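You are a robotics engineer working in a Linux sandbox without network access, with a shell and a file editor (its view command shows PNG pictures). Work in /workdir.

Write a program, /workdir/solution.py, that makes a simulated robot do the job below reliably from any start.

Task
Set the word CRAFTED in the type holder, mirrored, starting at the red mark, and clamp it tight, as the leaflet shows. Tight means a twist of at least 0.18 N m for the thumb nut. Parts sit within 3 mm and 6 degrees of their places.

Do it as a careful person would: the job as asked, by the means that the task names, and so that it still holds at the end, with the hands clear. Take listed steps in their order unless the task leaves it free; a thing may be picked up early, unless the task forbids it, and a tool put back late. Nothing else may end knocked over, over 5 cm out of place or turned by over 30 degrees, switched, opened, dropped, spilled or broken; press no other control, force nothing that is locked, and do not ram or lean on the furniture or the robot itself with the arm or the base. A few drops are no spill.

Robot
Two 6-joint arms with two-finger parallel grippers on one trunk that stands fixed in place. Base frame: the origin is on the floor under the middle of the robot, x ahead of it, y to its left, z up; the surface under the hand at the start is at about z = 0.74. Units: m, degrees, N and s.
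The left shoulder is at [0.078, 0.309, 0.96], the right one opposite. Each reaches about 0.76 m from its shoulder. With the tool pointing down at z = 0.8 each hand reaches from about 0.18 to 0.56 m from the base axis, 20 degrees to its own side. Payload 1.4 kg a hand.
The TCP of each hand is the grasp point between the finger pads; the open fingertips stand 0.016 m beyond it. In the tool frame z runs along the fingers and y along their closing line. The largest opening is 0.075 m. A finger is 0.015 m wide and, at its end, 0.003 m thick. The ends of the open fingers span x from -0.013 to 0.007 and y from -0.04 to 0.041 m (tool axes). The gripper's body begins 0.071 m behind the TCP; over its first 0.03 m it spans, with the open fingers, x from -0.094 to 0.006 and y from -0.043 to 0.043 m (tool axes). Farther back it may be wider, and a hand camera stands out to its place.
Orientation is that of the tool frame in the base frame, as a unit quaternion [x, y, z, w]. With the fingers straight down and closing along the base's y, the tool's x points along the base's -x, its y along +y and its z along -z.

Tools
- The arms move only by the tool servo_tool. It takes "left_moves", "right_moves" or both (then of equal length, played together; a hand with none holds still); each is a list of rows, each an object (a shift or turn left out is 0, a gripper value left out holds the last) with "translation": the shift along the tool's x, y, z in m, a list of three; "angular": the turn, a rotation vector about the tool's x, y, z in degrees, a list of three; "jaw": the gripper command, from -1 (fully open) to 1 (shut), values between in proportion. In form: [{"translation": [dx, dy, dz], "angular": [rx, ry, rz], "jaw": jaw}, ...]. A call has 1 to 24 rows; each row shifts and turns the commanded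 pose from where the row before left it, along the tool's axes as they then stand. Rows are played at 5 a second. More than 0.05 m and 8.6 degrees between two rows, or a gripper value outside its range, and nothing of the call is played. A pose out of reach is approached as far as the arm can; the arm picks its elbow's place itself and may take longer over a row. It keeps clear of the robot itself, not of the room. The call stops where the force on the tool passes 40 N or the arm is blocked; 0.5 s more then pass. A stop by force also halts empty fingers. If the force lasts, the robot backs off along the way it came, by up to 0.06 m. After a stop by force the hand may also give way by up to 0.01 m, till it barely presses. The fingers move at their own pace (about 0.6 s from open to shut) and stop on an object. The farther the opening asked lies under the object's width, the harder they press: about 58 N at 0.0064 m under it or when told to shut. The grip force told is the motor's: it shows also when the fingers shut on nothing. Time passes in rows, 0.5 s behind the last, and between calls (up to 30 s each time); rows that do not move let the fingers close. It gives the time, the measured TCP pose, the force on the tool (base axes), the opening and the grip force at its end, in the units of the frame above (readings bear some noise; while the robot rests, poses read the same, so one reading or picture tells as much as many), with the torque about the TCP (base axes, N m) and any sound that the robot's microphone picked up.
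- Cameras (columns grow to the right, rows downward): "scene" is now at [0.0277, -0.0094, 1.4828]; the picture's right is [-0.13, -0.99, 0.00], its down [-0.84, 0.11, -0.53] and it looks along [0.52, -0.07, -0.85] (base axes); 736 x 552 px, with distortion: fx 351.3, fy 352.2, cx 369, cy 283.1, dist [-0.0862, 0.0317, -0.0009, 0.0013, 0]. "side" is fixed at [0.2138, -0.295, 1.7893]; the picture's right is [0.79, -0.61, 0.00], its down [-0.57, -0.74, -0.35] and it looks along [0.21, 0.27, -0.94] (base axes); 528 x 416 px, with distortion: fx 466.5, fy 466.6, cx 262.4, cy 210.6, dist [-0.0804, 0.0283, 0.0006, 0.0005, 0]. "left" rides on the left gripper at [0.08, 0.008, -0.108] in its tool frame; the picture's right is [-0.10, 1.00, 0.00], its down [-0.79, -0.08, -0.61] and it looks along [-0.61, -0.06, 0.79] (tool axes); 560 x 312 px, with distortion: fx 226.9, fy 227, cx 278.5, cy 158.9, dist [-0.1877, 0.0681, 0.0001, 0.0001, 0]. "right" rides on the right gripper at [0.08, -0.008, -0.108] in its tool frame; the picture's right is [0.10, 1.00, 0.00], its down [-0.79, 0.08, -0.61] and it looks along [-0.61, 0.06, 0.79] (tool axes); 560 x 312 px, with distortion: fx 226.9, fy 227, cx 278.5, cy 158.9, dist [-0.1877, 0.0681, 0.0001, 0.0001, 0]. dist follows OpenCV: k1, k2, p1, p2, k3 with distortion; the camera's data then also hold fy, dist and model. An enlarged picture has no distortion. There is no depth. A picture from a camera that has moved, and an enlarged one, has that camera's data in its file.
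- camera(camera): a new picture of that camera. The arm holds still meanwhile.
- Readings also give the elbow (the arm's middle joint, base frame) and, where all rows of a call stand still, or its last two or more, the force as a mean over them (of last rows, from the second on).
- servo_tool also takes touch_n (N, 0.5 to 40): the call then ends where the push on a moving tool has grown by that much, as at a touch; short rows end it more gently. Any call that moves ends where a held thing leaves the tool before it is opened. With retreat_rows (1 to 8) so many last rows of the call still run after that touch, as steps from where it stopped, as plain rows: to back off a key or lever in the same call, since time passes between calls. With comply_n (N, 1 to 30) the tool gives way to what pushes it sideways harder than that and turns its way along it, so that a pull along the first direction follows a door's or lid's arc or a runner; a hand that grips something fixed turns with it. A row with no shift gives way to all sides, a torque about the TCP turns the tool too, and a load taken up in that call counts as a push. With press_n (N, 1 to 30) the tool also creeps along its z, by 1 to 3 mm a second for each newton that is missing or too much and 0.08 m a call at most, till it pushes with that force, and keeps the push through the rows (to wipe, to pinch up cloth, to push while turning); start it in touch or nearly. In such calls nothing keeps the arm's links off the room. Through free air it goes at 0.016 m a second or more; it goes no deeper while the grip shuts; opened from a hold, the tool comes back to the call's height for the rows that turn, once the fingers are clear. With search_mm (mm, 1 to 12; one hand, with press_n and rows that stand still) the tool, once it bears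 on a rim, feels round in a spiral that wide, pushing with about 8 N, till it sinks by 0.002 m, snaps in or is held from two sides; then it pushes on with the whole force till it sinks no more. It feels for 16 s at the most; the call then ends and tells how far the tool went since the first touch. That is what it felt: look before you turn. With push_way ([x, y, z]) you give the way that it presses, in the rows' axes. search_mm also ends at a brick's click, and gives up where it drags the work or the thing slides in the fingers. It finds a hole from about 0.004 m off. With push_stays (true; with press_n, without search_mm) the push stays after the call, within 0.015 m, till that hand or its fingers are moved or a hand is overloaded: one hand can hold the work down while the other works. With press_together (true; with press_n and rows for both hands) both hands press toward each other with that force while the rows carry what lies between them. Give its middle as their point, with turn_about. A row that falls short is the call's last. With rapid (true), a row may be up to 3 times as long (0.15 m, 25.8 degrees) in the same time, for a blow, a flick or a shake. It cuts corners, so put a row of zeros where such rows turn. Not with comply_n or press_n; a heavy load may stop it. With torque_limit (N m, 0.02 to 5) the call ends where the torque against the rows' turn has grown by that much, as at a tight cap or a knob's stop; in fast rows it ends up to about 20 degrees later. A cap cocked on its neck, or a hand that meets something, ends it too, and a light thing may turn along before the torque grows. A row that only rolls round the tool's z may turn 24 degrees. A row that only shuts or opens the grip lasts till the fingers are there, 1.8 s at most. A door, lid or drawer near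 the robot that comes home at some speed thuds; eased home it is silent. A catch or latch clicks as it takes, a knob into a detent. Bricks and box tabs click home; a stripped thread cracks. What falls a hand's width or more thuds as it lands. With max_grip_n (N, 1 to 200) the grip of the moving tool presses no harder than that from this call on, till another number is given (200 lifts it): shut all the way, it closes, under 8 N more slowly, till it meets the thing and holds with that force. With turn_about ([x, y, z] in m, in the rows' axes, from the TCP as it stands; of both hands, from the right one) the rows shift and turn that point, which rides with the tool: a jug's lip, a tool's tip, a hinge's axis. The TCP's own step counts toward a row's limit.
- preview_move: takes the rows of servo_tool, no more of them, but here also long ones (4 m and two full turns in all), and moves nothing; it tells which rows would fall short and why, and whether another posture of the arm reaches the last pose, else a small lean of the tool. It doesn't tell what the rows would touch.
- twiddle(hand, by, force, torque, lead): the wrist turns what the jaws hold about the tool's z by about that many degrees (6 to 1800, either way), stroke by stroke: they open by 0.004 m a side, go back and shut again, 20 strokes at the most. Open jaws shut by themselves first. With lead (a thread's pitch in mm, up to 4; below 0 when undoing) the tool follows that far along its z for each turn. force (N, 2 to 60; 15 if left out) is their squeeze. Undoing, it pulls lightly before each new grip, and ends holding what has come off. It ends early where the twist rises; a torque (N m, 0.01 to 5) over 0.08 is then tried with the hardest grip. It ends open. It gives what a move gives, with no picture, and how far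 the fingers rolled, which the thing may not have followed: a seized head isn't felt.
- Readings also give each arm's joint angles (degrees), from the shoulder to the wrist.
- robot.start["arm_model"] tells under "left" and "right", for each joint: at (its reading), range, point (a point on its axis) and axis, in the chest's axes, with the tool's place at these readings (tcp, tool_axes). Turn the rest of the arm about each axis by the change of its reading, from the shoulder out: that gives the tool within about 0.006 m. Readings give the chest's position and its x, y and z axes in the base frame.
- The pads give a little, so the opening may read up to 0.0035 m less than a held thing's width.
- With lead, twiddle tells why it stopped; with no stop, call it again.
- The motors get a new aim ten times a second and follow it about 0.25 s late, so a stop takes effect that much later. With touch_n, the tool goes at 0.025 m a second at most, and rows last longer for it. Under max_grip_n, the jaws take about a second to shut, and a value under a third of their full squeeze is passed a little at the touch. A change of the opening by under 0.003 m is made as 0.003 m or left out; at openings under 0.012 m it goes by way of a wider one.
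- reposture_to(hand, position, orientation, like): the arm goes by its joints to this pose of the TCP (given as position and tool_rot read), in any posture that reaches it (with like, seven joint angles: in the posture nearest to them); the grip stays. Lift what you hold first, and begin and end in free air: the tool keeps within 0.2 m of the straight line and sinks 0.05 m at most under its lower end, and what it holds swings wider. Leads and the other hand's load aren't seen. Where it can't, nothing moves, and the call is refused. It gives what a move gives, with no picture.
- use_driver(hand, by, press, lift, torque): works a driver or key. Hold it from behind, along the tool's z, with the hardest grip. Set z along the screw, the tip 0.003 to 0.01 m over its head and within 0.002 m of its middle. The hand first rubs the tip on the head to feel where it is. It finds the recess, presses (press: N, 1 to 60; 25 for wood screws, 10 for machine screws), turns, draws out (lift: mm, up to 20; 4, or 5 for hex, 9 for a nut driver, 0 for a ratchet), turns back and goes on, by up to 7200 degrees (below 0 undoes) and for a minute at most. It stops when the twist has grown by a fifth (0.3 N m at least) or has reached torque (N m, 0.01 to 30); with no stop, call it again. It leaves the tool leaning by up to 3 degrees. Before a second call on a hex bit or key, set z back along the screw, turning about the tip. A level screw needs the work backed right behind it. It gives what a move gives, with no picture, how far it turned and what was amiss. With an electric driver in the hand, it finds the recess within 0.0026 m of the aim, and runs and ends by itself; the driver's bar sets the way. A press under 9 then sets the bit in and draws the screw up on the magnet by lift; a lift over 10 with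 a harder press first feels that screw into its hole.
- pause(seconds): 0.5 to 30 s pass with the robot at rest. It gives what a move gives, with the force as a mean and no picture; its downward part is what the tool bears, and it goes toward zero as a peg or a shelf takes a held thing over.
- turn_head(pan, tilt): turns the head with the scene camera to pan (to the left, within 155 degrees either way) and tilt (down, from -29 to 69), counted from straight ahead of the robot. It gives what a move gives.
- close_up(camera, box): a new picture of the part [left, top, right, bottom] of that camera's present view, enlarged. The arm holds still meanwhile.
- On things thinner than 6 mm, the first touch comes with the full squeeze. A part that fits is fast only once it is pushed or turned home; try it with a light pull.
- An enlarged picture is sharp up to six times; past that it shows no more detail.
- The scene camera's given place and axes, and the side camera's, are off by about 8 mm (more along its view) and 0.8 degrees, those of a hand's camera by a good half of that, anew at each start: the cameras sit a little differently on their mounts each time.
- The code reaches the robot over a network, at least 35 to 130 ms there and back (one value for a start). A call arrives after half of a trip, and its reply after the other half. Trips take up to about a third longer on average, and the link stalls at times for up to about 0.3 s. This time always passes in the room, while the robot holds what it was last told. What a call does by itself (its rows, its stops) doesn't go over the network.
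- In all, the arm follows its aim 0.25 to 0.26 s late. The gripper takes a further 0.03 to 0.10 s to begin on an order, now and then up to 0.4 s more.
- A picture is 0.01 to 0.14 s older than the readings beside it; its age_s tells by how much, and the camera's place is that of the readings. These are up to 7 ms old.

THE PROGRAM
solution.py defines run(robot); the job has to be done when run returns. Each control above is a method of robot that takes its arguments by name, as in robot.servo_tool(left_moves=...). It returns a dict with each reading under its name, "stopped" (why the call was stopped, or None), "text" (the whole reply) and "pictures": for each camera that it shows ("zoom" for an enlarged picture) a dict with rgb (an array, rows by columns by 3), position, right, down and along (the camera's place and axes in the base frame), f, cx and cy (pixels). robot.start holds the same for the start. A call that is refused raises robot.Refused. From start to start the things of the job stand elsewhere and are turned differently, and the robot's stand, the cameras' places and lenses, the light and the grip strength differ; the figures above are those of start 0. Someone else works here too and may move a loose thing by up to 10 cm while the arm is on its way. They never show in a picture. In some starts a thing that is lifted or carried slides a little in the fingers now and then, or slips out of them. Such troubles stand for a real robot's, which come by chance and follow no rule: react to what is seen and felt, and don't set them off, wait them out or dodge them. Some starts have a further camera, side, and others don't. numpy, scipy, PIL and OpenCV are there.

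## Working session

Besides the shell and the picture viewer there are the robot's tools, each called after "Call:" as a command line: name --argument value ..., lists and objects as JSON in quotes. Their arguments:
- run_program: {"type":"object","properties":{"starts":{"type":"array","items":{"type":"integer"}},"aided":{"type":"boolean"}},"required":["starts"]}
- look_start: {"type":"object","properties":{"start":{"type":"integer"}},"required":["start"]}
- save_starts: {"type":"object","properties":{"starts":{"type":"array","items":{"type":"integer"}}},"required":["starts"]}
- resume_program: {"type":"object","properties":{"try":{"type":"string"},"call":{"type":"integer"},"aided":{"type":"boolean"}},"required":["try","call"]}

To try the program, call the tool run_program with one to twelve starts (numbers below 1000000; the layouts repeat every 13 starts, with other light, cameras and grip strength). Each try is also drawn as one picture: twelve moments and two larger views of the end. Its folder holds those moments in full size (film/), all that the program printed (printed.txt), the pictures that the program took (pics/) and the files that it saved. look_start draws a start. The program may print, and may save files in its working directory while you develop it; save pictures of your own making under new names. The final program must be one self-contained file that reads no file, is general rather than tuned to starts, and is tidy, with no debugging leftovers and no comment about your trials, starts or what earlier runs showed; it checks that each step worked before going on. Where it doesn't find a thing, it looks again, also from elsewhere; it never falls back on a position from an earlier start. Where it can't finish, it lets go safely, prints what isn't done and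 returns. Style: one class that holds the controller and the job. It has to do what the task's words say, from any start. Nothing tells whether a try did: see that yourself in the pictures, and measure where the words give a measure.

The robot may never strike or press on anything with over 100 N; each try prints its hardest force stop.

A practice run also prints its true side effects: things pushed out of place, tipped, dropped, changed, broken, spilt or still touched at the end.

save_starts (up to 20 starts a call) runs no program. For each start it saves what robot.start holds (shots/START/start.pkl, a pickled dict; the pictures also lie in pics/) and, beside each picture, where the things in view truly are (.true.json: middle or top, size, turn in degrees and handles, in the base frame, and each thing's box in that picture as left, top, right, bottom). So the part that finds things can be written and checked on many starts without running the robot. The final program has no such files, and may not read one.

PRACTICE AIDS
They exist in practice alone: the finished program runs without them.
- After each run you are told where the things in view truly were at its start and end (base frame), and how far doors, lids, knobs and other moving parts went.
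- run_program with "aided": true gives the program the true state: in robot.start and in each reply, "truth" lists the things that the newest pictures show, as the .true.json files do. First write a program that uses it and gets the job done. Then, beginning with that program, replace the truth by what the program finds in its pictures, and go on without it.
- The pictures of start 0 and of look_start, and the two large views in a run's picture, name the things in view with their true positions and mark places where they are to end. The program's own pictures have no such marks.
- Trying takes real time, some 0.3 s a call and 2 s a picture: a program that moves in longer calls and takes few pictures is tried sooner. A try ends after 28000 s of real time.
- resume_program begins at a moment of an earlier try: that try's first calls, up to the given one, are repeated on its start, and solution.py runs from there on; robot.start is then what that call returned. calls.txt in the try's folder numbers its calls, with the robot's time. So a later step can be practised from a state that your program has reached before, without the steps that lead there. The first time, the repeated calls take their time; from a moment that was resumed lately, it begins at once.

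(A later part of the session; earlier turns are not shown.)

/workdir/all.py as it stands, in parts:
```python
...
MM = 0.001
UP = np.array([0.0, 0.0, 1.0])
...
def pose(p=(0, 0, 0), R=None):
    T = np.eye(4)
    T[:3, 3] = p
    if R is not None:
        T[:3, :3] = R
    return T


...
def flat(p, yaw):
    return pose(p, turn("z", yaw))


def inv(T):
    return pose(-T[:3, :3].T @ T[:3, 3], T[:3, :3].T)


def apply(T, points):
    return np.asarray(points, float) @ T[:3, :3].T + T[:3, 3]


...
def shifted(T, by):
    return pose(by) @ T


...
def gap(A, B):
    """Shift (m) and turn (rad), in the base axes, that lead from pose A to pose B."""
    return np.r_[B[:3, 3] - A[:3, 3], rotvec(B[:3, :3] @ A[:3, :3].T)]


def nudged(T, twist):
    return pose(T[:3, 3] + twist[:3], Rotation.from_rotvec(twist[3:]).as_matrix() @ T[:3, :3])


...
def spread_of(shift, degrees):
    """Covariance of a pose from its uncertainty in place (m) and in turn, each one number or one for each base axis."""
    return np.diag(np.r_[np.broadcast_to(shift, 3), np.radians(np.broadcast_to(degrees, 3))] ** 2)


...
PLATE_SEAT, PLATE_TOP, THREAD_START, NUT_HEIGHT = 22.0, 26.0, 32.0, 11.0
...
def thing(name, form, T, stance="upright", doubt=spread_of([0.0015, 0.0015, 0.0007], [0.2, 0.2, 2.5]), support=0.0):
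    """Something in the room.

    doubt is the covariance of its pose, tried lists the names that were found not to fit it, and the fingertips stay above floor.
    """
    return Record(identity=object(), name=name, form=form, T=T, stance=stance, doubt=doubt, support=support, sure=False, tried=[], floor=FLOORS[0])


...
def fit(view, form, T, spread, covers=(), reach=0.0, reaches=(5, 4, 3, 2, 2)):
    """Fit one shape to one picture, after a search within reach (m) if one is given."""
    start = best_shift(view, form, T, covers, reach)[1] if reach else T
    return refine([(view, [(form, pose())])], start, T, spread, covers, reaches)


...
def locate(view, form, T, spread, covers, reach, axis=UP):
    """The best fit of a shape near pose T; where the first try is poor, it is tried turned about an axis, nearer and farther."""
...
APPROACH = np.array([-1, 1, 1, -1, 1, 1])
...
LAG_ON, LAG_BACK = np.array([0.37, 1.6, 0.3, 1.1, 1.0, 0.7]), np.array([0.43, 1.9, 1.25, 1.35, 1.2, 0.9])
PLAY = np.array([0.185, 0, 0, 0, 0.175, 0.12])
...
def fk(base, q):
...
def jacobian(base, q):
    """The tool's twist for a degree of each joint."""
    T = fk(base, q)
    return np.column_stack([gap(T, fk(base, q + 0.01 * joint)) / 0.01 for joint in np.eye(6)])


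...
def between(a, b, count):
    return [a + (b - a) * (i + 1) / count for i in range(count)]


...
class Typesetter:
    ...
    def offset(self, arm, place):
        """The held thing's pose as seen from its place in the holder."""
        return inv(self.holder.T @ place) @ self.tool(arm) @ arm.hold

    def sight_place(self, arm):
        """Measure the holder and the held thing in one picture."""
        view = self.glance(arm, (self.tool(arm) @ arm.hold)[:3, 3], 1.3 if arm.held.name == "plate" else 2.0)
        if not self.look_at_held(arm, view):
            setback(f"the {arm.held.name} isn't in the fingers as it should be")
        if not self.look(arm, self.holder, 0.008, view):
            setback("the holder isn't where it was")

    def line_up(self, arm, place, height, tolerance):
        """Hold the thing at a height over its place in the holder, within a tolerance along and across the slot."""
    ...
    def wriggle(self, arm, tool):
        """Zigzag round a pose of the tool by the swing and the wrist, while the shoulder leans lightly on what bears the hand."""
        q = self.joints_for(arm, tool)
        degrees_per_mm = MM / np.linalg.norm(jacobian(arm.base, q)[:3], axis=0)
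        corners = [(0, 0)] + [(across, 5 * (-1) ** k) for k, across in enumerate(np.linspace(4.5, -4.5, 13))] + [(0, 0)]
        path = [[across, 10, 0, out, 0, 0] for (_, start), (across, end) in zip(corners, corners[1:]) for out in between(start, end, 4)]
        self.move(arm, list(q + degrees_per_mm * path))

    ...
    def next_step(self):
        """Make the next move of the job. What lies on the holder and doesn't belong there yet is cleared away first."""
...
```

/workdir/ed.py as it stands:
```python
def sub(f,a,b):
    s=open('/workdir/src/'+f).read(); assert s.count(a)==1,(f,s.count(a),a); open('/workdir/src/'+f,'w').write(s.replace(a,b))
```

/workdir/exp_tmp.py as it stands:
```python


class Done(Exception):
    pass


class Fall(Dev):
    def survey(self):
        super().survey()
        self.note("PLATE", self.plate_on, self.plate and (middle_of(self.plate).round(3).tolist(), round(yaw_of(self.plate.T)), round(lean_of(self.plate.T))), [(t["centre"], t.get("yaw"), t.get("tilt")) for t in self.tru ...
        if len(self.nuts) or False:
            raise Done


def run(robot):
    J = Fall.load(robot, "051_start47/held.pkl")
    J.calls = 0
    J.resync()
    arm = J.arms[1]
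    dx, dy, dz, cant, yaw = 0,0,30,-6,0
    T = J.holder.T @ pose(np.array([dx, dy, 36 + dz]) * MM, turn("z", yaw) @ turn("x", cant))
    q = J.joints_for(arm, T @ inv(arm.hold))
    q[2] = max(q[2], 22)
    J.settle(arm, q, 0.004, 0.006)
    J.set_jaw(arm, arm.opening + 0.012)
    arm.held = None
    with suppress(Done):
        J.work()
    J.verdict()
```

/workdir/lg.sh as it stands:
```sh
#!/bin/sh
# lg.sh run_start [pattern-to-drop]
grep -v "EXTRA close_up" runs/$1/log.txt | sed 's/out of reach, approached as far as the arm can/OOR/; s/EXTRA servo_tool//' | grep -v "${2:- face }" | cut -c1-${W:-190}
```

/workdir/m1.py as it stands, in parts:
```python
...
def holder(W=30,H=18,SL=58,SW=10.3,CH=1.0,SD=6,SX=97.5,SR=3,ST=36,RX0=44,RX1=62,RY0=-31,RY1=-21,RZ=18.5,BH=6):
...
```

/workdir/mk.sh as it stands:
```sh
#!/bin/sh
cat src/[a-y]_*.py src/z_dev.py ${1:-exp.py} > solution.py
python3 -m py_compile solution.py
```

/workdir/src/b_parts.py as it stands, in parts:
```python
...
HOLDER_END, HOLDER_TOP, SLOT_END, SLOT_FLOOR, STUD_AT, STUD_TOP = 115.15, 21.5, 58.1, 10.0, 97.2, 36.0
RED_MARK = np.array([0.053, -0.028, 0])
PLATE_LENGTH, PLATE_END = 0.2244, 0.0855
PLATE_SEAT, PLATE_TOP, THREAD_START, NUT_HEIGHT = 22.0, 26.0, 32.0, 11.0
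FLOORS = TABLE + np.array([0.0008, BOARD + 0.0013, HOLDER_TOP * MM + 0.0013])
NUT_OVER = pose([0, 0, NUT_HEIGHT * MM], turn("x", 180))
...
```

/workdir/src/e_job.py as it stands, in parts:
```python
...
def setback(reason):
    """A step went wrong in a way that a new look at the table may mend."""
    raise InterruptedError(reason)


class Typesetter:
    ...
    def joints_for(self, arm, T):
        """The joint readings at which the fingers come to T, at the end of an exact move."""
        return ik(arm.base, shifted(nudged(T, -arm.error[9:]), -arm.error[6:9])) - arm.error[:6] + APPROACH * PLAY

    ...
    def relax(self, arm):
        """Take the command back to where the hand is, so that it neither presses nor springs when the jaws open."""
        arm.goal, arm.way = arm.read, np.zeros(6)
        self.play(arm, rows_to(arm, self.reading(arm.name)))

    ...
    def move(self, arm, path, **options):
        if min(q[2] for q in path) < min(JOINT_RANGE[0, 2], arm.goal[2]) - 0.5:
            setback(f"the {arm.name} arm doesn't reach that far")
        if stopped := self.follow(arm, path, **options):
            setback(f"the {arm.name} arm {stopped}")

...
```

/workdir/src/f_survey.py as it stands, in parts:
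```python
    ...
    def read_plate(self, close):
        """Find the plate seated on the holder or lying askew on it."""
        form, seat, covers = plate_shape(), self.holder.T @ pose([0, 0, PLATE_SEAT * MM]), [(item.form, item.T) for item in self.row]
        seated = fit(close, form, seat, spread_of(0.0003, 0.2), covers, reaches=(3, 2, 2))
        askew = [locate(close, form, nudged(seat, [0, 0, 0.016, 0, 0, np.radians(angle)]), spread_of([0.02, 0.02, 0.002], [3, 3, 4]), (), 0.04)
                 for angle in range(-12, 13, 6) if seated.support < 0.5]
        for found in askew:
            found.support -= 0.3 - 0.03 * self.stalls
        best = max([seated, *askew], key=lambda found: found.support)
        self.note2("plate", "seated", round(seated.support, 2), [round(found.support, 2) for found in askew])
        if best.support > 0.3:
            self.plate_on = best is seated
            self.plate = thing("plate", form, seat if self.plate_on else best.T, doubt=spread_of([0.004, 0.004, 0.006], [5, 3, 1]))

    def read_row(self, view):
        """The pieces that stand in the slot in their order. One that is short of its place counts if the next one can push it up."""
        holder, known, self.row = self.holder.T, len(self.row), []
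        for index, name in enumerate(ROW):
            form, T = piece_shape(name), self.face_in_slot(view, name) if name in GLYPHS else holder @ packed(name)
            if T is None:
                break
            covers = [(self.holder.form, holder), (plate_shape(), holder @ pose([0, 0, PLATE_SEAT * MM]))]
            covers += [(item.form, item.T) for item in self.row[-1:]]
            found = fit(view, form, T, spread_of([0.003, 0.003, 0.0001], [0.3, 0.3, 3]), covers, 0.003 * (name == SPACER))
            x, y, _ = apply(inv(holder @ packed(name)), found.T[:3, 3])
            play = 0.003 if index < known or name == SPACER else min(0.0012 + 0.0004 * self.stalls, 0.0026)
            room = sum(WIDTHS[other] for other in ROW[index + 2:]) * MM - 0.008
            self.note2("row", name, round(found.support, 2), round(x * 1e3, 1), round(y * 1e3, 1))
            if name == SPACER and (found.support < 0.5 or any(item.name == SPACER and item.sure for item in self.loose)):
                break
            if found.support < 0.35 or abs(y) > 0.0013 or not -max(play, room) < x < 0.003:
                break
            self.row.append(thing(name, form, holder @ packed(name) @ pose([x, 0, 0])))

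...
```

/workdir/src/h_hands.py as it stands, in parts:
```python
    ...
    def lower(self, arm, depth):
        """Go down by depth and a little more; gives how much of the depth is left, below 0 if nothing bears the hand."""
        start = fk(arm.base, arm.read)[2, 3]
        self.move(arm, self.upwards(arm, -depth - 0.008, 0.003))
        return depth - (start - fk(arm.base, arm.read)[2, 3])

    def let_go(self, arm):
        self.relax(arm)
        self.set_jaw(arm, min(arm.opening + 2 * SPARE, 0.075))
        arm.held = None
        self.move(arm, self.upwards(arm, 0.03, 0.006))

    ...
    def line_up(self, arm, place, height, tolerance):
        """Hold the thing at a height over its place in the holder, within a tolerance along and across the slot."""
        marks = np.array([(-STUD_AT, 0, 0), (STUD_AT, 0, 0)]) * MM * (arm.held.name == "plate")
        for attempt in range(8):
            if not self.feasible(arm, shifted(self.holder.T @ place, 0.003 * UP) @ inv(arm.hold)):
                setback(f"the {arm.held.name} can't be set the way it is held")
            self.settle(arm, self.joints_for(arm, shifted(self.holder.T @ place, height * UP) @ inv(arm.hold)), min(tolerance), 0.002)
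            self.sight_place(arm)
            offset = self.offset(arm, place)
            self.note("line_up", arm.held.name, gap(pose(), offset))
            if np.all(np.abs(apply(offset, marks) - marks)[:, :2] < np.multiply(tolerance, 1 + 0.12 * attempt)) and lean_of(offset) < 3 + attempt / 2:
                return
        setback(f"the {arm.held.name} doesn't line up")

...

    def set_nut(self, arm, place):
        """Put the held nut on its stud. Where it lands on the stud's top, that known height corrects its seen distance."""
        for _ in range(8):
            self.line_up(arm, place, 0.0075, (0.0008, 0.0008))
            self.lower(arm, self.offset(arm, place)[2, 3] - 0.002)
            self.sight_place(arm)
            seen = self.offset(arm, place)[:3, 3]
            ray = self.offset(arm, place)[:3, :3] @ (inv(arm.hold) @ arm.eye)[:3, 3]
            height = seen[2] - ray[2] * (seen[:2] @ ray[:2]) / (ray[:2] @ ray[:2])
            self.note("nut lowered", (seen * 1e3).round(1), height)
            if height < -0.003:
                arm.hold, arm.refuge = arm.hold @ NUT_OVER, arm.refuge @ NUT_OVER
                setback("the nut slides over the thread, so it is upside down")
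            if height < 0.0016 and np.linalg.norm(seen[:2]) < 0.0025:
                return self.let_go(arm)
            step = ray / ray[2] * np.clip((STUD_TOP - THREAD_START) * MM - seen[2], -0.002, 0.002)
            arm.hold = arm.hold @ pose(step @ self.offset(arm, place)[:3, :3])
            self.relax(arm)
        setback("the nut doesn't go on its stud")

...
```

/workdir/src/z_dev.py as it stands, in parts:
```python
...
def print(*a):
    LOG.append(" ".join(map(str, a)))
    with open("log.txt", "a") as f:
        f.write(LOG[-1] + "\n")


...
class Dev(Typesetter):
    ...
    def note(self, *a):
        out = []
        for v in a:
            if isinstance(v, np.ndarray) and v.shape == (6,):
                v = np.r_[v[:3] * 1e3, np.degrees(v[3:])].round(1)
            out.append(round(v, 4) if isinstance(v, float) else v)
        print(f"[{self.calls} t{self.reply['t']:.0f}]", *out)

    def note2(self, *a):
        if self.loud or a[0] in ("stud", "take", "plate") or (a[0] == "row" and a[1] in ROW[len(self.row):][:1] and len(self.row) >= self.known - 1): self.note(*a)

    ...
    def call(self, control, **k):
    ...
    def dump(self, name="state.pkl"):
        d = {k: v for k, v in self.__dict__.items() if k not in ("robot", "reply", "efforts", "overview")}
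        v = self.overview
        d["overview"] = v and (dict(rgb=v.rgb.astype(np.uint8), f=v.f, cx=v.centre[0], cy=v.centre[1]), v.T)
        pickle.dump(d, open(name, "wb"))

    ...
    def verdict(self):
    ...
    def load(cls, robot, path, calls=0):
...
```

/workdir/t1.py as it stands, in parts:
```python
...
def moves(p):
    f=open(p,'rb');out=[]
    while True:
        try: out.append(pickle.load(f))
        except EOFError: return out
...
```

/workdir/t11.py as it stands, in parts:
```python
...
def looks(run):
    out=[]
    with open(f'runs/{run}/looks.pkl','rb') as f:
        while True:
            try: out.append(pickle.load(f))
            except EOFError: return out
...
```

View /workdir/m.png

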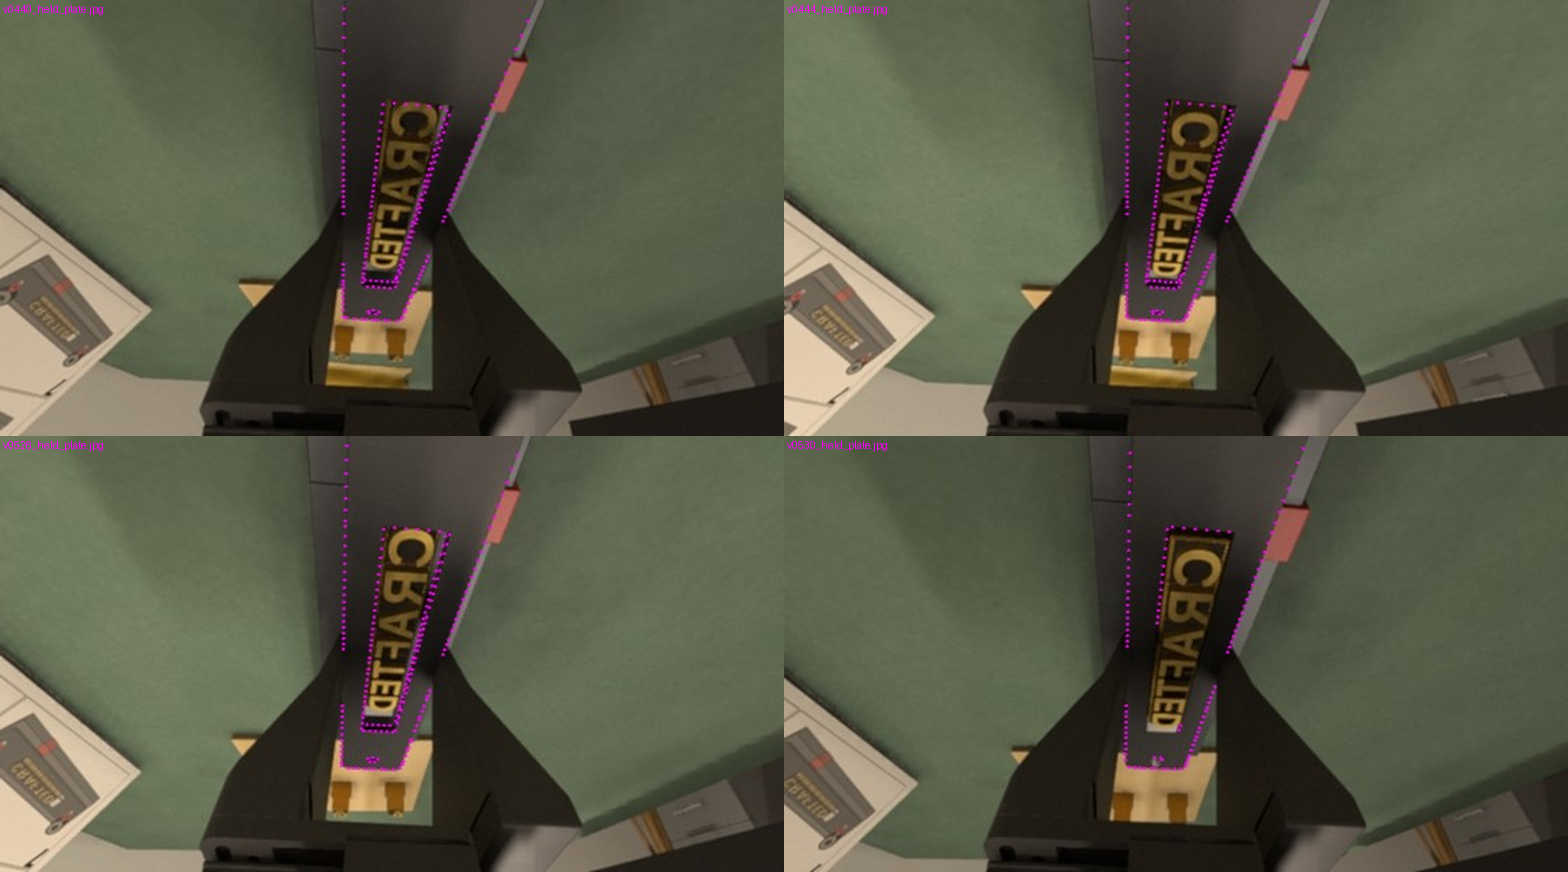

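```bash
cd /workdir && cat mkr.sh exp_res.tpl mkw.sh exp_wig.tpl; ls runs/061_start116/s4*.pkl runs/061_start107/s4*.pkl
```

```text
#!/bin/sh
sed "s#GOAL#$2#; s#STATE#$1#" exp_res.tpl > exp_tmp.py && ./mk.sh exp_tmp.py


class Done(Exception):
    pass


class Short(Dev):
    def survey(self):
        super().survey()
        if len(self.missing()) <= GOAL:
            raise Done


def run(robot):
    J = Short.load(robot, "STATE")
    J.calls = 0
    J.loose, J.overview = [], None
    J.resync()
    with suppress(Done):
        J.work()
    J.verdict()
#!/bin/sh
sed "s#TRIALS#$2#; s#STATE#$1#" exp_wig.tpl > exp_tmp.py && ./mk.sh exp_tmp.py


class Done(Exception):
    pass


class Wig(Dev):
    def wriggle(self, arm, tool):
        q = self.joints_for(arm, tool)
        lever = np.linalg.norm(jacobian(arm.base, q)[:3], axis=0)
        corners = [np.array([x, 10, 0, 4.5 * (-1) ** k, 0, 0]) for k, x in enumerate(np.linspace(3, -3, 11))] + [np.array([0, 10, 0, 0, 0, 0])]
        steps = [q + np.r_[b[0], p[1:]] * MM / lever for a, b in zip([corners[-1]] + corners, corners) for p in between(a, b, 4)]
        self.move(arm, steps)

    def set_plate(self, arm, place):
        self.line_up(arm, place, 0.0195, (0.002, 0.002))
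        rng = np.random.default_rng(1)
        for trial in range(TRIALS):
            aim = place @ pose([rng.choice([-0.0015, 0.0007]), rng.choice([-0.0007, 0.0007]), 0])
            self.line_up(arm, aim, 0.0145, (0.0015, 0.0015))
            self.note("TRIAL", trial, gap(pose(), self.offset(arm, place)))
            for n in range(2):
                if n == 0 or self.offset(arm, place)[2, 3] > 0.0085:
                    self.wriggle(arm, self.holder.T @ place @ pose([-0.0004, 0, 0.011]) @ inv(arm.hold))
                    self.sight_place(arm)
                    self.note("  wriggled", gap(pose(), self.offset(arm, place)), self.reply[arm.name + "_ft_force"])
            if self.offset(arm, place)[2, 3] < 0.0085:
                left = self.lower(arm, self.offset(arm, place)[2, 3])
                self.sight_place(arm)
                self.note("  lowered", left, gap(pose(), self.offset(arm, place)), self.reply[arm.name + "_ft_force"])
            self.relax(arm)
        raise Done


def run(robot):
    J = Wig.load(robot, "STATE")
    J.calls = 0
    J.loose, J.overview = [], None
    J.resync()
    with suppress(Done):
        J.work()
    J.verdict()
runs/061_start107/s408.pkl
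runs/061_start107/s437.pkl
runs/061_start107/s468.pkl
runs/061_start116/s413.pkl
```

```bash
cd /workdir && cat > exp_wig2.py <<'E'


class Done(Exception):
    pass


class Wig(Dev):
    def trace(self, arm, tool, place):
        q = self.joints_for(arm, tool)
        degrees_per_mm = MM / np.linalg.norm(jacobian(arm.base, q)[:3], axis=0)
        corners = [(0, 0)] + [(across, 5 * (-1) ** k) for k, across in enumerate(np.linspace(4.5, -4.5, 13))] + [(0, 0)]
        for (_, start), (across, end) in zip(corners, corners[1:]):
            self.move(arm, list(q + degrees_per_mm * [[across, 10, 0, out, 0, 0] for out in between(start, end, 4)]))
            self.sight_place(arm)
            self.note("  at", round(across, 1), end, gap(pose(), self.offset(arm, place)), ((arm.read - q) / degrees_per_mm).round(1).tolist(), self.reply[arm.name + "_ft_force"])
            if self.offset(arm, place)[2, 3] < 0.004:
                break

    def set_plate(self, arm, place):
        self.line_up(arm, place, 0.0165, (0.002, 0.002))
        self.dump("held.pkl")
        self.note("DUMP")
        for k in range(3):
            self.line_up(arm, place, 0.0115, (0.001, 0.001))
            tool = shifted(self.holder.T @ place, 0.008 * UP) @ inv(arm.hold)
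            if k < 2:
                self.wriggle(arm, tool)
            else:
                self.trace(arm, tool, place)
            self.sight_place(arm)
            self.note("wriggled", gap(pose(), self.offset(arm, place)))
            self.relax(arm)
        raise Done


def run(robot):
    J = Wig.load(robot, "061_start116/s413.pkl")
    J.calls = 0
    with suppress(Done):
        J.next_step()
    J.verdict()
E
./mk.sh exp_wig2.py
```

```text
(no output)
```

Call:
resume_program --try "061_start116" --call 413

```text
start 116: the program ran to its end; ended at 980 s after 48 calls; force stops 0; side effects: type plate is still touched; picture: runs/062_start116/film.png
truly, at the start (base frame, m): type holder middle [0.505, -0.083, 0.758], turned -91.0 degrees; brass letter c middle [0.538, 0.257, 0.761], turned 75.0 degrees; brass letter r middle [0.699, 0.245, 0.755], turned -3.0 degrees; brass letter a middle [0.498, 0.07, 0.761], turned 109.0 degrees; brass letter f middle [0.64, -0.01, 0.755], turned -89.0 degrees; brass letter t middle [0.533, 0.105, 0.761], turned 92.0 degrees; brass letter e middle [0.474, 0.26, 0.761], turned 80.0 degrees; brass letter d middle [0.691, 0.203, 0.755], turned 6.0 degrees; blank spacer middle [0.416, -0.138, 0.752], turned 15.0 degrees; clamp plate middle [0.571, -0.348, 0.756], turned -85.0 degrees; thumb nut middle [0.501, -0.349, 0.751], turned 95.0 degrees; thumb nut middle [0.458, -0.382, 0.749], turned 155.0 degrees; yellow duster middle [0.541, 0.434, 0.75], its own corners [[0.682, 0.357, 0.741], [0.617, 0.542, 0.741], [0.438, 0.536, 0.743], [0.431, 0.359, 0.741]], 58% lying open; clamp plate board middle [0.536, -0.351, 0.747], turned -85.0 degrees; brass letter p middle [0.477, 0.164, 0.761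], turned 92.0 degrees
truly, at the end (base frame, m): type holder middle [0.505, -0.084, 0.758], turned -91.0 degrees; brass letter c middle [0.505, -0.134, 0.765], turned -91.0 degrees; brass letter r middle [0.505, -0.119, 0.765], turned -91.0 degrees; brass letter a middle [0.505, -0.103, 0.765], turned -91.0 degrees; brass letter f middle [0.505, -0.089, 0.765], turned -91.0 degrees; brass letter t middle [0.506, -0.076, 0.765], turned -91.0 degrees; brass letter e middle [0.506, -0.062, 0.765], turned -91.0 degrees; brass letter d middle [0.506, -0.048, 0.765], turned -91.0 degrees; blank spacer middle [0.507, -0.034, 0.762], turned 89.0 degrees; clamp plate middle [0.505, -0.084, 0.773], turned 89.0 degrees; thumb nut middle [0.502, -0.349, 0.751], turned 95.0 degrees; thumb nut middle [0.458, -0.382, 0.749], turned 155.0 degrees; brass letter p middle [0.477, 0.164, 0.761], turned 92.0 degrees; brass letter g middle [0.53, 0.167, 0.761], turned -91.0 degrees; letter board middle [0.53, 0.167, 0.743], turned -87.0 degrees; clamp plate board middle [0.537, -0.351, 0.747], turned -85.0 degrees
cpu 15; setbacks 0:  []
```

```bash
cd /workdir && W=170 ./lg.sh $(ls runs | tail -1)
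```

```text
[0 t851] advance plate upright right direct [-4.0, 66.0, 50.0, 61.0, -18.0, 86.0]
[6 t868] take plate [-0.2  0.4 -0.1]
[16 t893] line_up plate [-0.5  0.9 17.2  0.6  0.5 -0.1]
[16 t893] DUMP
[22 t912] line_up plate [-0.  -0.1 10.2 -0.9  0.1  0. ]
[26 t926] wriggled [ 0.1 -0.   2.4 -0.8 -0.5 -0.3]
[30 t935] line_up plate [ 0.6  0.  10.2 -0.4  0.1  0.1]
[34 t949] wriggled [-0.1 -0.1  2.1 -0.5 -0.4 -0.2]
[40 t966] line_up plate [ 0.4 -1.  11.   0.2  0.2 -0.1]
[43 t974] line_up plate [-0.3  0.  10.  -0.3 -0.1  0.2]
[45 t977]   at 4.5 5 [-0.  -0.6  2.7 -0.5 -0.7  0. ] [4.6, 9.9, -6.0, 3.1, -1.2, -0.1] [0.6, -1.1, 1.8]
[46 t977] wriggled [-0.  -0.7  2.5 -0.4 -0.8  0.1]
[48 t980] end 
```

```bash
cd /workdir && cat >> src/z_dev.py <<'E'


def records(path):
    with open("/workdir/runs/" + path, "rb") as f:
        while True:
            try:
                yield pickle.load(f)
            except EOFError:
                return


def revive(J, run, call, item):
    """The state in the middle of a move with a held thing, from the logs."""
    J.call("pause", seconds=0.5)
    m = min(records(run + "/moves.pkl"), key=lambda m: np.abs(m["read"] - next(a for a in J.arms if a.name == m["arm"]).read).max() + 99 * (m["held"] is None))
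    arm = next(a for a in J.arms if a.name == m["arm"])
    arm.goal, arm.way, arm.lag, arm.parked = m["path"][-1], m["way"], m["lag"], False
    arm.aim = fk(arm.base, arm.goal + arm.way * np.where(arm.way == APPROACH, arm.lag, LAG_BACK))
    arm.slack, arm.looked_from = -APPROACH * PLAY, arm.read
    d = [d for d in records(run + "/looks.pkl") if d["call"] == call and d["by"] == "look_at_held"][-1]
    tool = d["viewT"] @ inv(arm.eye)
    arm.error[9:] = 0
    arm.error[9:] = gap(J.tool(arm), tool)
    arm.held, arm.hold, arm.hold_known = item, inv(tool) @ d["T"], True
    return arm
E
python3 - <<'E'
s=open('/workdir/exp_wig2.py').read()
s=s[:s.index("    def set_plate")]+'''

def run(robot):
    J = Wig.load(robot, "061_start116/s413.pkl")
    J.calls = 0
    arm = revive(J, "061_start116", 440, J.plate)
    place = pose([-0.4 * MM, 0, (PLATE_SEAT + 6) * MM])
    J.sight_place(arm)
    J.note("start", gap(pose(), J.offset(arm, place)))
    for k, twist in enumerate((0, 0, 0.5, -0.5, 0)):
        aim = place @ flat((0, 0, 0), twist)
        if k:
            J.line_up(arm, aim, 0.0115, (0.001, 0.001))
        tool = shifted(J.holder.T @ aim, 0.008 * UP) @ inv(arm.hold)
        J.trace(arm, tool, place) if k == 1 else J.wriggle(arm, tool)
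        J.sight_place(arm)
        J.note("wriggled", twist, gap(pose(), J.offset(arm, place)))
        J.relax(arm)
    J.verdict()
'''
open('/workdir/exp_wig3.py','w').write(s)
E
./mk.sh exp_wig3.py
```

```text
(no output)
```

Call:
resume_program --try "061_start116" --call 440

```text
start 116: the program ran to its end; ended at 1080 s after 71 calls; force stops 0; side effects: type holder is still touched; type plate is still touched; picture: runs/063_start116/film.png
truly, at the start (base frame, m): type holder middle [0.505, -0.083, 0.758], turned -91.0 degrees; brass letter c middle [0.538, 0.257, 0.761], turned 75.0 degrees; brass letter r middle [0.699, 0.245, 0.755], turned -3.0 degrees; brass letter a middle [0.498, 0.07, 0.761], turned 109.0 degrees; brass letter f middle [0.64, -0.01, 0.755], turned -89.0 degrees; brass letter t middle [0.533, 0.105, 0.761], turned 92.0 degrees; brass letter e middle [0.474, 0.26, 0.761], turned 80.0 degrees; brass letter d middle [0.691, 0.203, 0.755], turned 6.0 degrees; blank spacer middle [0.416, -0.138, 0.752], turned 15.0 degrees; clamp plate middle [0.571, -0.348, 0.756], turned -85.0 degrees; thumb nut middle [0.501, -0.349, 0.751], turned 95.0 degrees; thumb nut middle [0.458, -0.382, 0.749], turned 155.0 degrees; yellow duster middle [0.541, 0.434, 0.75], its own corners [[0.682, 0.357, 0.741], [0.617, 0.542, 0.741], [0.438, 0.536, 0.743], [0.431, 0.359, 0.741]], 58% lying open; clamp plate board middle [0.536, -0.351, 0.747], turned -85.0 degrees; brass letter p middle [0.477, 0.164, 0.761], turned 92.0 degrees
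truly, at the end (base frame, m): type holder middle [0.505, -0.083, 0.758], turned -91.0 degrees; brass letter c middle [0.505, -0.134, 0.765], turned -91.0 degrees; brass letter r middle [0.505, -0.119, 0.765], turned -91.0 degrees; brass letter a middle [0.505, -0.103, 0.765], turned -91.0 degrees; brass letter f middle [0.505, -0.089, 0.765], turned -91.0 degrees; brass letter t middle [0.506, -0.076, 0.765], turned -91.0 degrees; brass letter e middle [0.506, -0.062, 0.765], turned -91.0 degrees; brass letter d middle [0.506, -0.048, 0.765], turned -91.0 degrees; blank spacer middle [0.506, -0.034, 0.763], turned 90.0 degrees; clamp plate middle [0.505, -0.084, 0.773], turned 89.0 degrees; thumb nut middle [0.501, -0.349, 0.751], turned 95.0 degrees; thumb nut middle [0.458, -0.382, 0.749], turned 155.0 degrees; brass letter p middle [0.477, 0.164, 0.761], turned 92.0 degrees; brass letter g middle [0.53, 0.167, 0.761], turned -91.0 degrees; letter board middle [0.53, 0.167, 0.743], turned -87.0 degrees; clamp plate board middle [0.537, -0.351, 0.747], turned -85.0 degrees
cpu 28; setbacks 0:  []
```

```bash
cd /workdir && W=170 ./lg.sh $(ls runs | tail -1)
```

```text
[2 t929] start [ 0.2  0.8 11.5 -0.1 -0.1  0.1]
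[6 t943] wriggled 0 [ 0.5 -0.   7.7 -0.6 -0.1 -0.4]
[12 t960] line_up plate [-0.3 -0.5 11.  -0.1  0.2  0.2]
[14 t962]   at 4.5 5 [ 0.1 -1.3  7.5 -0.4  0.1  0.1] [3.0, 0.4, 1.0, 1.5, -0.1, -0.1] [-2.4, -3.4, 4.4]
[16 t965]   at 3.8 -5 [ 0.2 -1.2  7.6 -0.3  0.1 -0.1] [1.0, 1.7, -0.6, 1.0, -0.2, -0.2] [-3.3, -1.9, 6.7]
[18 t967]   at 3.0 5 [ 0.2 -1.1  7.6 -0.5  0.  -0.1] [0.1, 0.5, 1.4, 0.9, -0.3, -0.1] [-4.6, -1.3, 5.3]
[20 t970]   at 2.2 -5 [ 0.3 -1.1  7.5 -0.5 -0.1 -0.1] [0.2, 1.9, -1.2, 1.3, -0.2, -0.1] [-4.6, -0.6, 7.0]
[22 t972]   at 1.5 5 [ 0.3 -1.   7.6 -0.6 -0.1 -0.1] [-0.2, 2.1, -1.2, 2.3, -0.1, -0.0] [-2.6, -0.6, 5.3]
[24 t975]   at 0.8 -5 [ 0.3 -1.   7.6 -0.6 -0.  -0.2] [-0.1, 2.2, -1.6, 1.4, -0.2, -0.1] [-4.0, -1.0, 6.0]
[26 t978]   at 0.0 5 [ 0.4 -0.8  7.7 -0.8 -0.  -0.3] [-0.6, 2.2, -1.6, 2.5, -0.1, -0.1] [-3.3, -0.7, 5.6]
[28 t980]   at -0.8 -5 [ 0.3 -0.8  7.7 -0.7 -0.  -0.3] [-0.5, 2.5, -1.9, 1.2, -0.2, 0.1] [-4.6, -1.6, 5.0]
[30 t983]   at -1.5 5 [ 0.4 -0.7  7.7 -0.8 -0.2 -0.3] [-0.9, 2.7, -2.3, 2.6, -0.1, 0.0] [-5.6, -0.1, 5.8]
[32 t985]   at -2.2 -5 [ 0.4 -0.6  7.6 -0.5 -0.1 -0.3] [-1.1, 2.4, -1.3, 0.4, -0.1, 0.2] [-1.0, 0.4, 7.1]
[34 t988]   at -3.0 5 [ 0.4 -0.5  7.8 -0.7 -0.1 -0.4] [-1.0, 2.4, -1.5, 1.5, -0.3, 0.2] [-1.6, 0.5, 5.7]
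[36 t990]   at -3.8 -5 [ 0.4 -0.4  7.8 -0.5  0.  -0.4] [-1.2, 2.3, -1.7, 0.7, -0.1, 0.2] [-1.4, 1.0, 7.2]
[38 t992]   at -4.5 5 [ 0.4 -0.4  7.8 -0.5 -0.1 -0.5] [-1.4, 1.7, -0.6, 0.8, -0.2, 0.3] [-1.3, 1.9, 6.4]
[40 t995]   at 0 0 [ 0.3 -0.4  7.7 -0.4 -0.1 -0.4] [1.5, 2.4, -1.7, 0.5, 0.2, 0.2] [-1.9, -2.2, 6.0]
[41 t995] wriggled 0 [ 0.3 -0.3  7.9 -0.3  0.1 -0.5]
[46 t1009] line_up plate [-0.   0.  11.1 -0.1  0.6  0. ]
[50 t1023] wriggled 0.5 [ 0.3 -0.1  7.8 -0.1 -0.   0.1]
[55 t1036] line_up plate [ 0.5 -0.1 10.1 -0.3 -0.1  0.3]
[59 t1050] wriggled -0.5 [ 0.8  0.4  7.8 -0.3 -0.3 -0.9]
[62 t1056] line_up plate [ 0.9  1.3 11.3  0.2  0.1  0.1]
[65 t1064] line_up plate [ 0.   0.5 11.3 -0.  -0.1  0.3]
[69 t1078] wriggled 0 [-1.2 -0.3  1.5 -0.7  0.6 -0.5]
[71 t1080] end 
```

```bash
cd /workdir && cat > exp_wig4.tpl <<'E'


class Wig(Dev):
    def zig(self, arm, tool, wide, out, press, legs=13):
        q = self.joints_for(arm, tool)
        degrees_per_mm = MM / np.linalg.norm(jacobian(arm.base, q)[:3], axis=0)
        corners = [(0, 0)] + [(across, out * (-1) ** k) for k, across in enumerate(np.linspace(wide, -wide, legs))] + [(0, 0)]
        path = [[across, press, 0, out, 0, 0] for (_, start), (across, end) in zip(corners, corners[1:]) for out in between(start, end, 4)]
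        self.move(arm, list(q + degrees_per_mm * path))


def run(robot):
    J = Wig.load(robot, "061_start116/s413.pkl")
    J.calls = 0
    arm = revive(J, "061_start116", 440, J.plate)
    place = pose([-0.4 * MM, 0, (PLATE_SEAT + 6) * MM])
    J.sight_place(arm)
    for way in WAYS:
        wins = []
        for k in range(6):
            aim = place @ pose([(0.0007, -0.0028)[k % 2], 0, 0])
            with suppress(InterruptedError):
                J.line_up(arm, aim, 0.0115, (0.001, 0.001))
            start = gap(pose(), J.offset(arm, place))
            J.zig(arm, shifted(J.holder.T @ aim, 0.008 * UP) @ inv(arm.hold), *way)
            J.sight_place(arm)
            J.note("RESULT", way, start, gap(pose(), J.offset(arm, place)), J.holder.T[:2, 3].round(4).tolist())
            wins.append(int(J.offset(arm, place)[2, 3] < 0.005))
            J.relax(arm)
        builtins.print(way, wins)
E
sed 's#WAYS#[(4.5,5,10),(9,8,10),(9,8,4),(6,6,2)]#' exp_wig4.tpl > exp_tmp.py && ./mk.sh exp_tmp.py
```

```text
(no output)
```

Call:
resume_program --try "061_start116" --call 440

```text
start 116: the program ran to its end; ended at 1781 s after 290 calls; force stops 0; side effects: type holder is still touched; type plate is still touched; picture: runs/064_start116/film.png
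truly, at the start (base frame, m): type holder middle [0.505, -0.083, 0.758], turned -91.0 degrees; brass letter c middle [0.538, 0.257, 0.761], turned 75.0 degrees; brass letter r middle [0.699, 0.245, 0.755], turned -3.0 degrees; brass letter a middle [0.498, 0.07, 0.761], turned 109.0 degrees; brass letter f middle [0.64, -0.01, 0.755], turned -89.0 degrees; brass letter t middle [0.533, 0.105, 0.761], turned 92.0 degrees; brass letter e middle [0.474, 0.26, 0.761], turned 80.0 degrees; brass letter d middle [0.691, 0.203, 0.755], turned 6.0 degrees; blank spacer middle [0.416, -0.138, 0.752], turned 15.0 degrees; clamp plate middle [0.571, -0.348, 0.756], turned -85.0 degrees; thumb nut middle [0.501, -0.349, 0.751], turned 95.0 degrees; thumb nut middle [0.458, -0.382, 0.749], turned 155.0 degrees; yellow duster middle [0.541, 0.434, 0.75], its own corners [[0.682, 0.357, 0.741], [0.617, 0.542, 0.741], [0.438, 0.536, 0.743], [0.431, 0.359, 0.741]], 58% lying open; clamp plate board middle [0.536, -0.351, 0.747], turned -85.0 degrees; brass letter p middle [0.477, 0.164, 0.761], turned 92.0 degrees
truly, at the end (base frame, m): type holder middle [0.505, -0.084, 0.758], turned -91.0 degrees; brass letter c middle [0.505, -0.134, 0.765], turned -91.0 degrees; brass letter r middle [0.505, -0.119, 0.765], turned -91.0 degrees; brass letter a middle [0.505, -0.103, 0.765], turned -91.0 degrees; brass letter f middle [0.505, -0.088, 0.765], turned -91.0 degrees; brass letter t middle [0.506, -0.075, 0.765], turned -91.0 degrees; brass letter e middle [0.506, -0.062, 0.765], turned -91.0 degrees; brass letter d middle [0.506, -0.048, 0.765], turned -91.0 degrees; blank spacer middle [0.507, -0.033, 0.763], turned 89.0 degrees; clamp plate middle [0.506, -0.084, 0.774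], turned 89.0 degrees; thumb nut middle [0.501, -0.349, 0.751], turned 95.0 degrees; thumb nut middle [0.458, -0.382, 0.749], turned 155.0 degrees; brass letter p middle [0.477, 0.164, 0.761], turned 92.0 degrees; brass letter g middle [0.53, 0.167, 0.761], turned -91.0 degrees; letter board middle [0.53, 0.167, 0.743], turned -87.0 degrees; clamp plate board middle [0.537, -0.351, 0.747], turned -85.0 degrees
(4.5, 5, 10) [0, 0, 0, 0, 0, 1]
(9, 8, 10) [0, 1, 1, 1, 1, 0]
(9, 8, 4) [0, 0, 1, 0, 1, 1]
(6, 6, 2) [0, 0, 1, 0, 0, 1]
```

```bash
cd /workdir && W=170 ./lg.sh $(ls runs | tail -1) | grep -E "RESULT|STOP|SOUND" | cut -d' ' -f4-
```

```text
(4.5, 5, 10) [ 1.  -0.5 10.2 -0.4  0.1 -0.2] [ 1.4 -0.7  7.8 -0.7 -0.  -0.2] [0.5103, -0.0751]
(4.5, 5, 10) [-3.4  0.6 11.7  0.1 -0.2  0.2] [-3.2  1.3  9.9 -0.6 -1.2 -0.2] [0.5103, -0.075]
(4.5, 5, 10) [-0.   0.5 12.   0.2  0.2 -0.2] [ 0.7 -0.6  7.7 -0.4 -0.  -0.3] [0.5105, -0.0754]
(4.5, 5, 10) [-3.6  0.1 11.6  0.1 -0.   0.2] [-3.1  0.2  9.8  0.  -1.   0.2] [0.5106, -0.0754]
(4.5, 5, 10) [ 0.5  0.7 13.   0.4  0.6  0.1] [ 0.8  0.9  7.6 -0.7  0.  -0.5] [0.5103, -0.075]
(4.5, 5, 10) [-3.2 -0.4 10.1 -0.   0.   0.1] [-0.3 -0.1  1.9 -0.5 -1.8 -0.3] [0.5104, -0.0754]
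(9, 8, 10) [ 1.6  0.8 11.5  0.2 -0.2 -0.1] [ 2.1  0.7  7.7 -0.5  0.1 -0.8] [0.5104, -0.0752]
(9, 8, 10) [-2.8 -0.1 11.  -0.3 -0.   0.1] [-0.4 -0.1  2.3 -0.8 -0.  -0.1] [0.5103, -0.0753]
(9, 8, 10) [ 0.4 -0.6  9.2  0.   0.1  0.2] [-0.5  0.2  2.3 -0.8  0.2 -0.3] [0.5105, -0.0759]
(9, 8, 10) [-2.9 -0.2 12.5 -0.1  0.3  0.1] [-1.   0.1  2.3 -0.7 -1.6 -0.3] [0.5101, -0.0753]
(9, 8, 10) [ 0.5 -0.3 10.7 -0.1 -0.2  0.2] [-0.8 -0.2  2.4 -0.8  1.5 -0.2] [0.5104, -0.0752]
(9, 8, 10) [-3.5 -0.3 11.6 -0.3 -0.   0. ] [-5.8  1.9  9.7  0.2 -1.1 -1.2] [0.5104, -0.0752]
(9, 8, 4) [ 1.1  0.7 12.   0.1  0.5 -0. ] [ 0.7  1.   8.  -0.   0.  -0.5] [0.5105, -0.0749]
(9, 8, 4) [-3.7 -0.2 11.7  0.2  0.6  0.2] [ 1.1  2.   9.1 -0.4 -0.7 -1.1] [0.5107, -0.0749]
(9, 8, 4) [ 0.4 -0.2 10.4 -0.3  0.   0.4] [-0.6  0.1  3.  -0.7  0.1 -0.5] [0.5106, -0.0756]
(9, 8, 4) [-2.3 -0.  10.5 -0.2  0.5  0.2] [ 2.8  0.7  7.8 -0.5  0.1 -1. ] [0.5103, -0.0749]
(9, 8, 4) [ 0.4 -0.1 11.  -0.4 -0.  -0. ] [ 0.  -0.1  3.  -0.3 -0.   0.2] [0.5104, -0.0754]
(9, 8, 4) [-2.1  0.3 11.9  0.4  0.6 -0.1] [-0.4  0.1  3.4 -0.9 -1.1 -0.4] [0.5103, -0.075]
(6, 6, 2) [ 0.3  0.3 12.2  0.1  0.1  0.1] [ 0.7  1.   7.9  0.   0.  -0.5] [0.5104, -0.0753]
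(6, 6, 2) [-3.7 -0.6 11.  -0.   0.1 -0. ] [-1.9  2.4 11.4  0.4 -0.1 -0.3] [0.5107, -0.0748]
(6, 6, 2) [ 0.7  0.  10.6 -0.4 -0.1 -0.2] [-0.1 -0.   3.2 -0.8  0.6  0.1] [0.5102, -0.0753]
(6, 6, 2) [-2.8 -0.3 10.8  0.   0.5  0.2] [ 0.   0.2  5.6 -0.2 -0.9 -0.4] [0.5103, -0.0748]
(6, 6, 2) [ 0.2 -0.4 11.5 -0.3  0.2  0. ] [ 0.1 -0.1  5.   0.  -0.6 -0.2] [0.5105, -0.0755]
(6, 6, 2) [-3.3  0.1 11.1  0.2  0.2 -0.1] [ 0.1  0.5  3.  -0.2 -1.2 -0.1] [0.5102, -0.0751]
```

```bash
cd /workdir && python3 - <<'E'
from ed import sub
s=open('src/h_hands.py').read()
a=s.index("    def wriggle(self"); b=s.index("    def set_nut(self")
s=s[:a]+'''    def wriggle(self, arm, tool, width):
        """Zigzag by width (mm) round a pose of the tool, by the swing and the wrist, while the shoulder leans lightly on what bears the hand."""
        q = self.joints_for(arm, tool)
        degrees_per_mm = MM / np.linalg.norm(jacobian(arm.base, q)[:3], axis=0)
        corners = [(0, 0)] + [(across, width * (-1) ** k) for k, across in enumerate(np.linspace(width, -width, 13))] + [(0, 0)]
        path = [[across, 10, 0, out, 0, 0] for (_, start), (across, end) in zip(corners, corners[1:]) for out in between(start, end, 4)]
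        self.move(arm, list(q + degrees_per_mm * path))

    def set_plate(self, arm, place):
        """Work the held plate over the row and the studs, and let it go once the studs are in both holes."""
        def higher_hole():
            self.sight_place(arm)
            self.note("wriggled", gap(pose(), self.offset(arm, place)))
            return apply(self.offset(arm, place), HOLES)[:, 2].max()

        self.line_up(arm, place, 0.0165, (0.002, 0.002))
        for aside, width in ((0, 4.7), (0, 8.5), (-1.2, 4.7), (1.2, 4.7), (-1, 8.5), (1, 8.5)):
            aim = place @ pose([aside * MM, 0, 0])
            self.line_up(arm, aim, 0.0115, (0.001, 0.001))
            self.wriggle(arm, shifted(self.holder.T @ aim, 0.008 * UP) @ inv(arm.hold), width)
            height = higher_hole()
            if 0.004 < height < 0.0073:
                self.lower(arm, 0.0)
                height = higher_hole()
            if height < 0.0058:
                return self.let_go(arm)
            self.relax(arm)
        setback("the plate doesn't go over the studs")

'''+s[b:]
open('src/h_hands.py','w').write(s)
sub('h_hands.py','''marks = np.array([(-STUD_AT, 0, 0), (STUD_AT, 0, 0)]) * MM * (arm.held.name == "plate")''','''marks = HOLES * (arm.held.name == "plate")''')
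sub('b_parts.py','''PLATE_LENGTH, PLATE_END = 0.2244, 0.0855
''','''PLATE_LENGTH, PLATE_END = 0.2244, 0.0855
HOLES = np.array([(-STUD_AT, 0, 0), (STUD_AT, 0, 0)]) * MM
''')
s=open('src/f_survey.py').read()
a=s.index("        seated = fit(close, form, seat"); b=s.index("    def read_row(self")
s=s[:a]+'''        self.plate_on = fit(close, form, seat, spread_of(0.0003, 0.2), covers, reaches=(3, 2, 2)).support > 0.48
        if not self.plate_on:
            starts = [nudged(seat, [0, 0, 0.016, 0, 0, np.radians(angle)]) for angle in range(-12, 13, 6)]
            askew = max((locate(close, form, T, spread_of([0.02, 0.02, 0.002], [3, 3, 4]), (), 0.04) for T in starts), key=lambda found: found.support)
            self.note2("plate", "askew", round(askew.support, 2))
            if askew.support < 0.6 - 0.03 * self.stalls:
                return
        self.plate = thing("plate", form, seat if self.plate_on else askew.T, doubt=spread_of([0.004, 0.004, 0.006], [5, 3, 1]))

'''+s[b:]
open('src/f_survey.py','w').write(s)
E
for s in 109 110; do echo == $s; W=190 ./lg.sh 061_start$s | grep -v -E " row | stud |seated" | grep -B9 -A3 "^Looking"; done
```

```text
== 109
[91 t172] opening 0.019 0.016 0.016
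[96 t182] take C [0.2 1.4 1.3]
[99 t189] take C [ 0.1 -0.   0.5]
[109 t209] line_up C [ 0.1  0.5 15.1  0.9 -0.4  0.4]
[110 t213] lowered 0.0009
[121 t228] plate 0.225 0.72 0.754 0.1
[124 t228] survey 13 [('nut', 'u', 0.55), ('brass', 's', 0.66)]
[124 t228] advance R upright left (array([ 0.32, -0.24]), 105) [-8.0, 67.0, 53.0, 28.0, -18.0, 25.0]
[127 t240] look l R FAIL 0.19 364 item [0. 0. 0. 0. 0. 0.] tool [0. 0. 0. 0. 0. 0.]
Looking again, as the R isn't where it was.
[132 t247] plate 0.226 0.72 0.754 0.1
[134 t247] survey 13 [('nut', 'u', 0.55), ('brass', 's', 0.66)]
[134 t247] advance R upright left (array([ 0.32, -0.28]), 90) [-14.0, 68.0, 58.0, 5.0, -20.0, 15.0]
--
[317 t616] survey 10 [('nut', 'u', 0.55), ('brass', 's', 0.67), ('brass', 's', 0.57)]
[321 t638] inspected T brass side 0.67 lean 104 0.751 None
[321 t638] advance brass side left (array([0.29, 0.18]), 58) [-24.0, 71.0, 47.0, 44.0, -38.0, 63.0]
[330 t672] take brass [1.3 1.7 1.9]
[336 t691] take brass [-1.   0.5 -0.7]
[354 t727] plate 0.226 0.67 0.754 0.1
[357 t727] survey 10 [('nut', 'u', 0.55), ('brass', 's', 0.67), ('brass', 's', 0.74)]
[361 t742] inspected T brass side 0.8 lean 90 0.747 None
[361 t742] advance brass side left (array([ 0.38, -0.08]), 30) [-9.0, 31.0, 142.0, -39.0, -29.0, 25.0]
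Looking again, as something stops the hand above the brass.
[372 t774] plate 0.226 0.68 0.754 0.1
[375 t774] survey 10 [('nut', 'u', 0.55), ('brass', 's', 0.75), ('brass', 's', 0.65)]
[378 t786] inspected T brass side 0.8 lean 90 0.747 None
== 110
[69 t122] survey 14 [('brass', 's', 0.76)]
[69 t122] advance C upright right direct [39.0, 38.0, 103.0, 24.0, -2.0, 10.0]
[74 t142] take C [-2.  -0.9 -0.1]
[76 t146] take C [0.9 0.3 0.4]
[85 t162] line_up C [ 0.   0.  15.1  0.4 -0.3  0.3]
[86 t165] lowered 0.0007
[99 t181] survey 13 [('brass', 's', 0.75)]
[99 t181] advance R upright left (array([ 0.38, -0.04]), -150) [-5.0, 67.0, 51.0, 30.0, 1.0, -1.0]
[102 t193] look l R FAIL 0.17 364 item [0. 0. 0. 0. 0. 0.] tool [0. 0. 0. 0. 0. 0.]
Looking again, as the R isn't where it was.
[109 t200] survey 13 [('brass', 's', 0.75)]
[109 t200] advance R upright left (array([ 0.35, -0.04]), -150) [-10.0, 70.0, 49.0, 18.0, 0.0, 0.0]
[119 t232] take R [-1.1  0.1  0.3]
--
[361 t757] line_up T [-0.   0.3 14.1 -0.2  0.1 -0.1]
[362 t760] lowered -0.0011
[372 t773] survey 9 []
[372 t773] advance E upright left direct [-9.0, 27.0, 127.0, -12.0, 1.0, -1.0]
[377 t786] take E [ 1.2  0.8 -1. ]
[390 t821] line_up E [-0.1  0.8 14.6 -0.2  0.  -0.2]
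[391 t824] lowered -0.0027
[400 t838] survey 8 []
[400 t838] advance D upright left (array([ 0.29, -0.04]), -45) [-15.0, 73.0, 48.0, 8.0, 11.0, -10.0]
Looking again, as something stops the hand above the D.
[412 t864] survey 8 []
[412 t864] advance D upright left (array([0.29, 0.08]), -30) [-15.0, 73.0, 48.0, 8.0, 11.0, -10.0]
[418 t882] take D [-1.6  0.7 -0.3]
```

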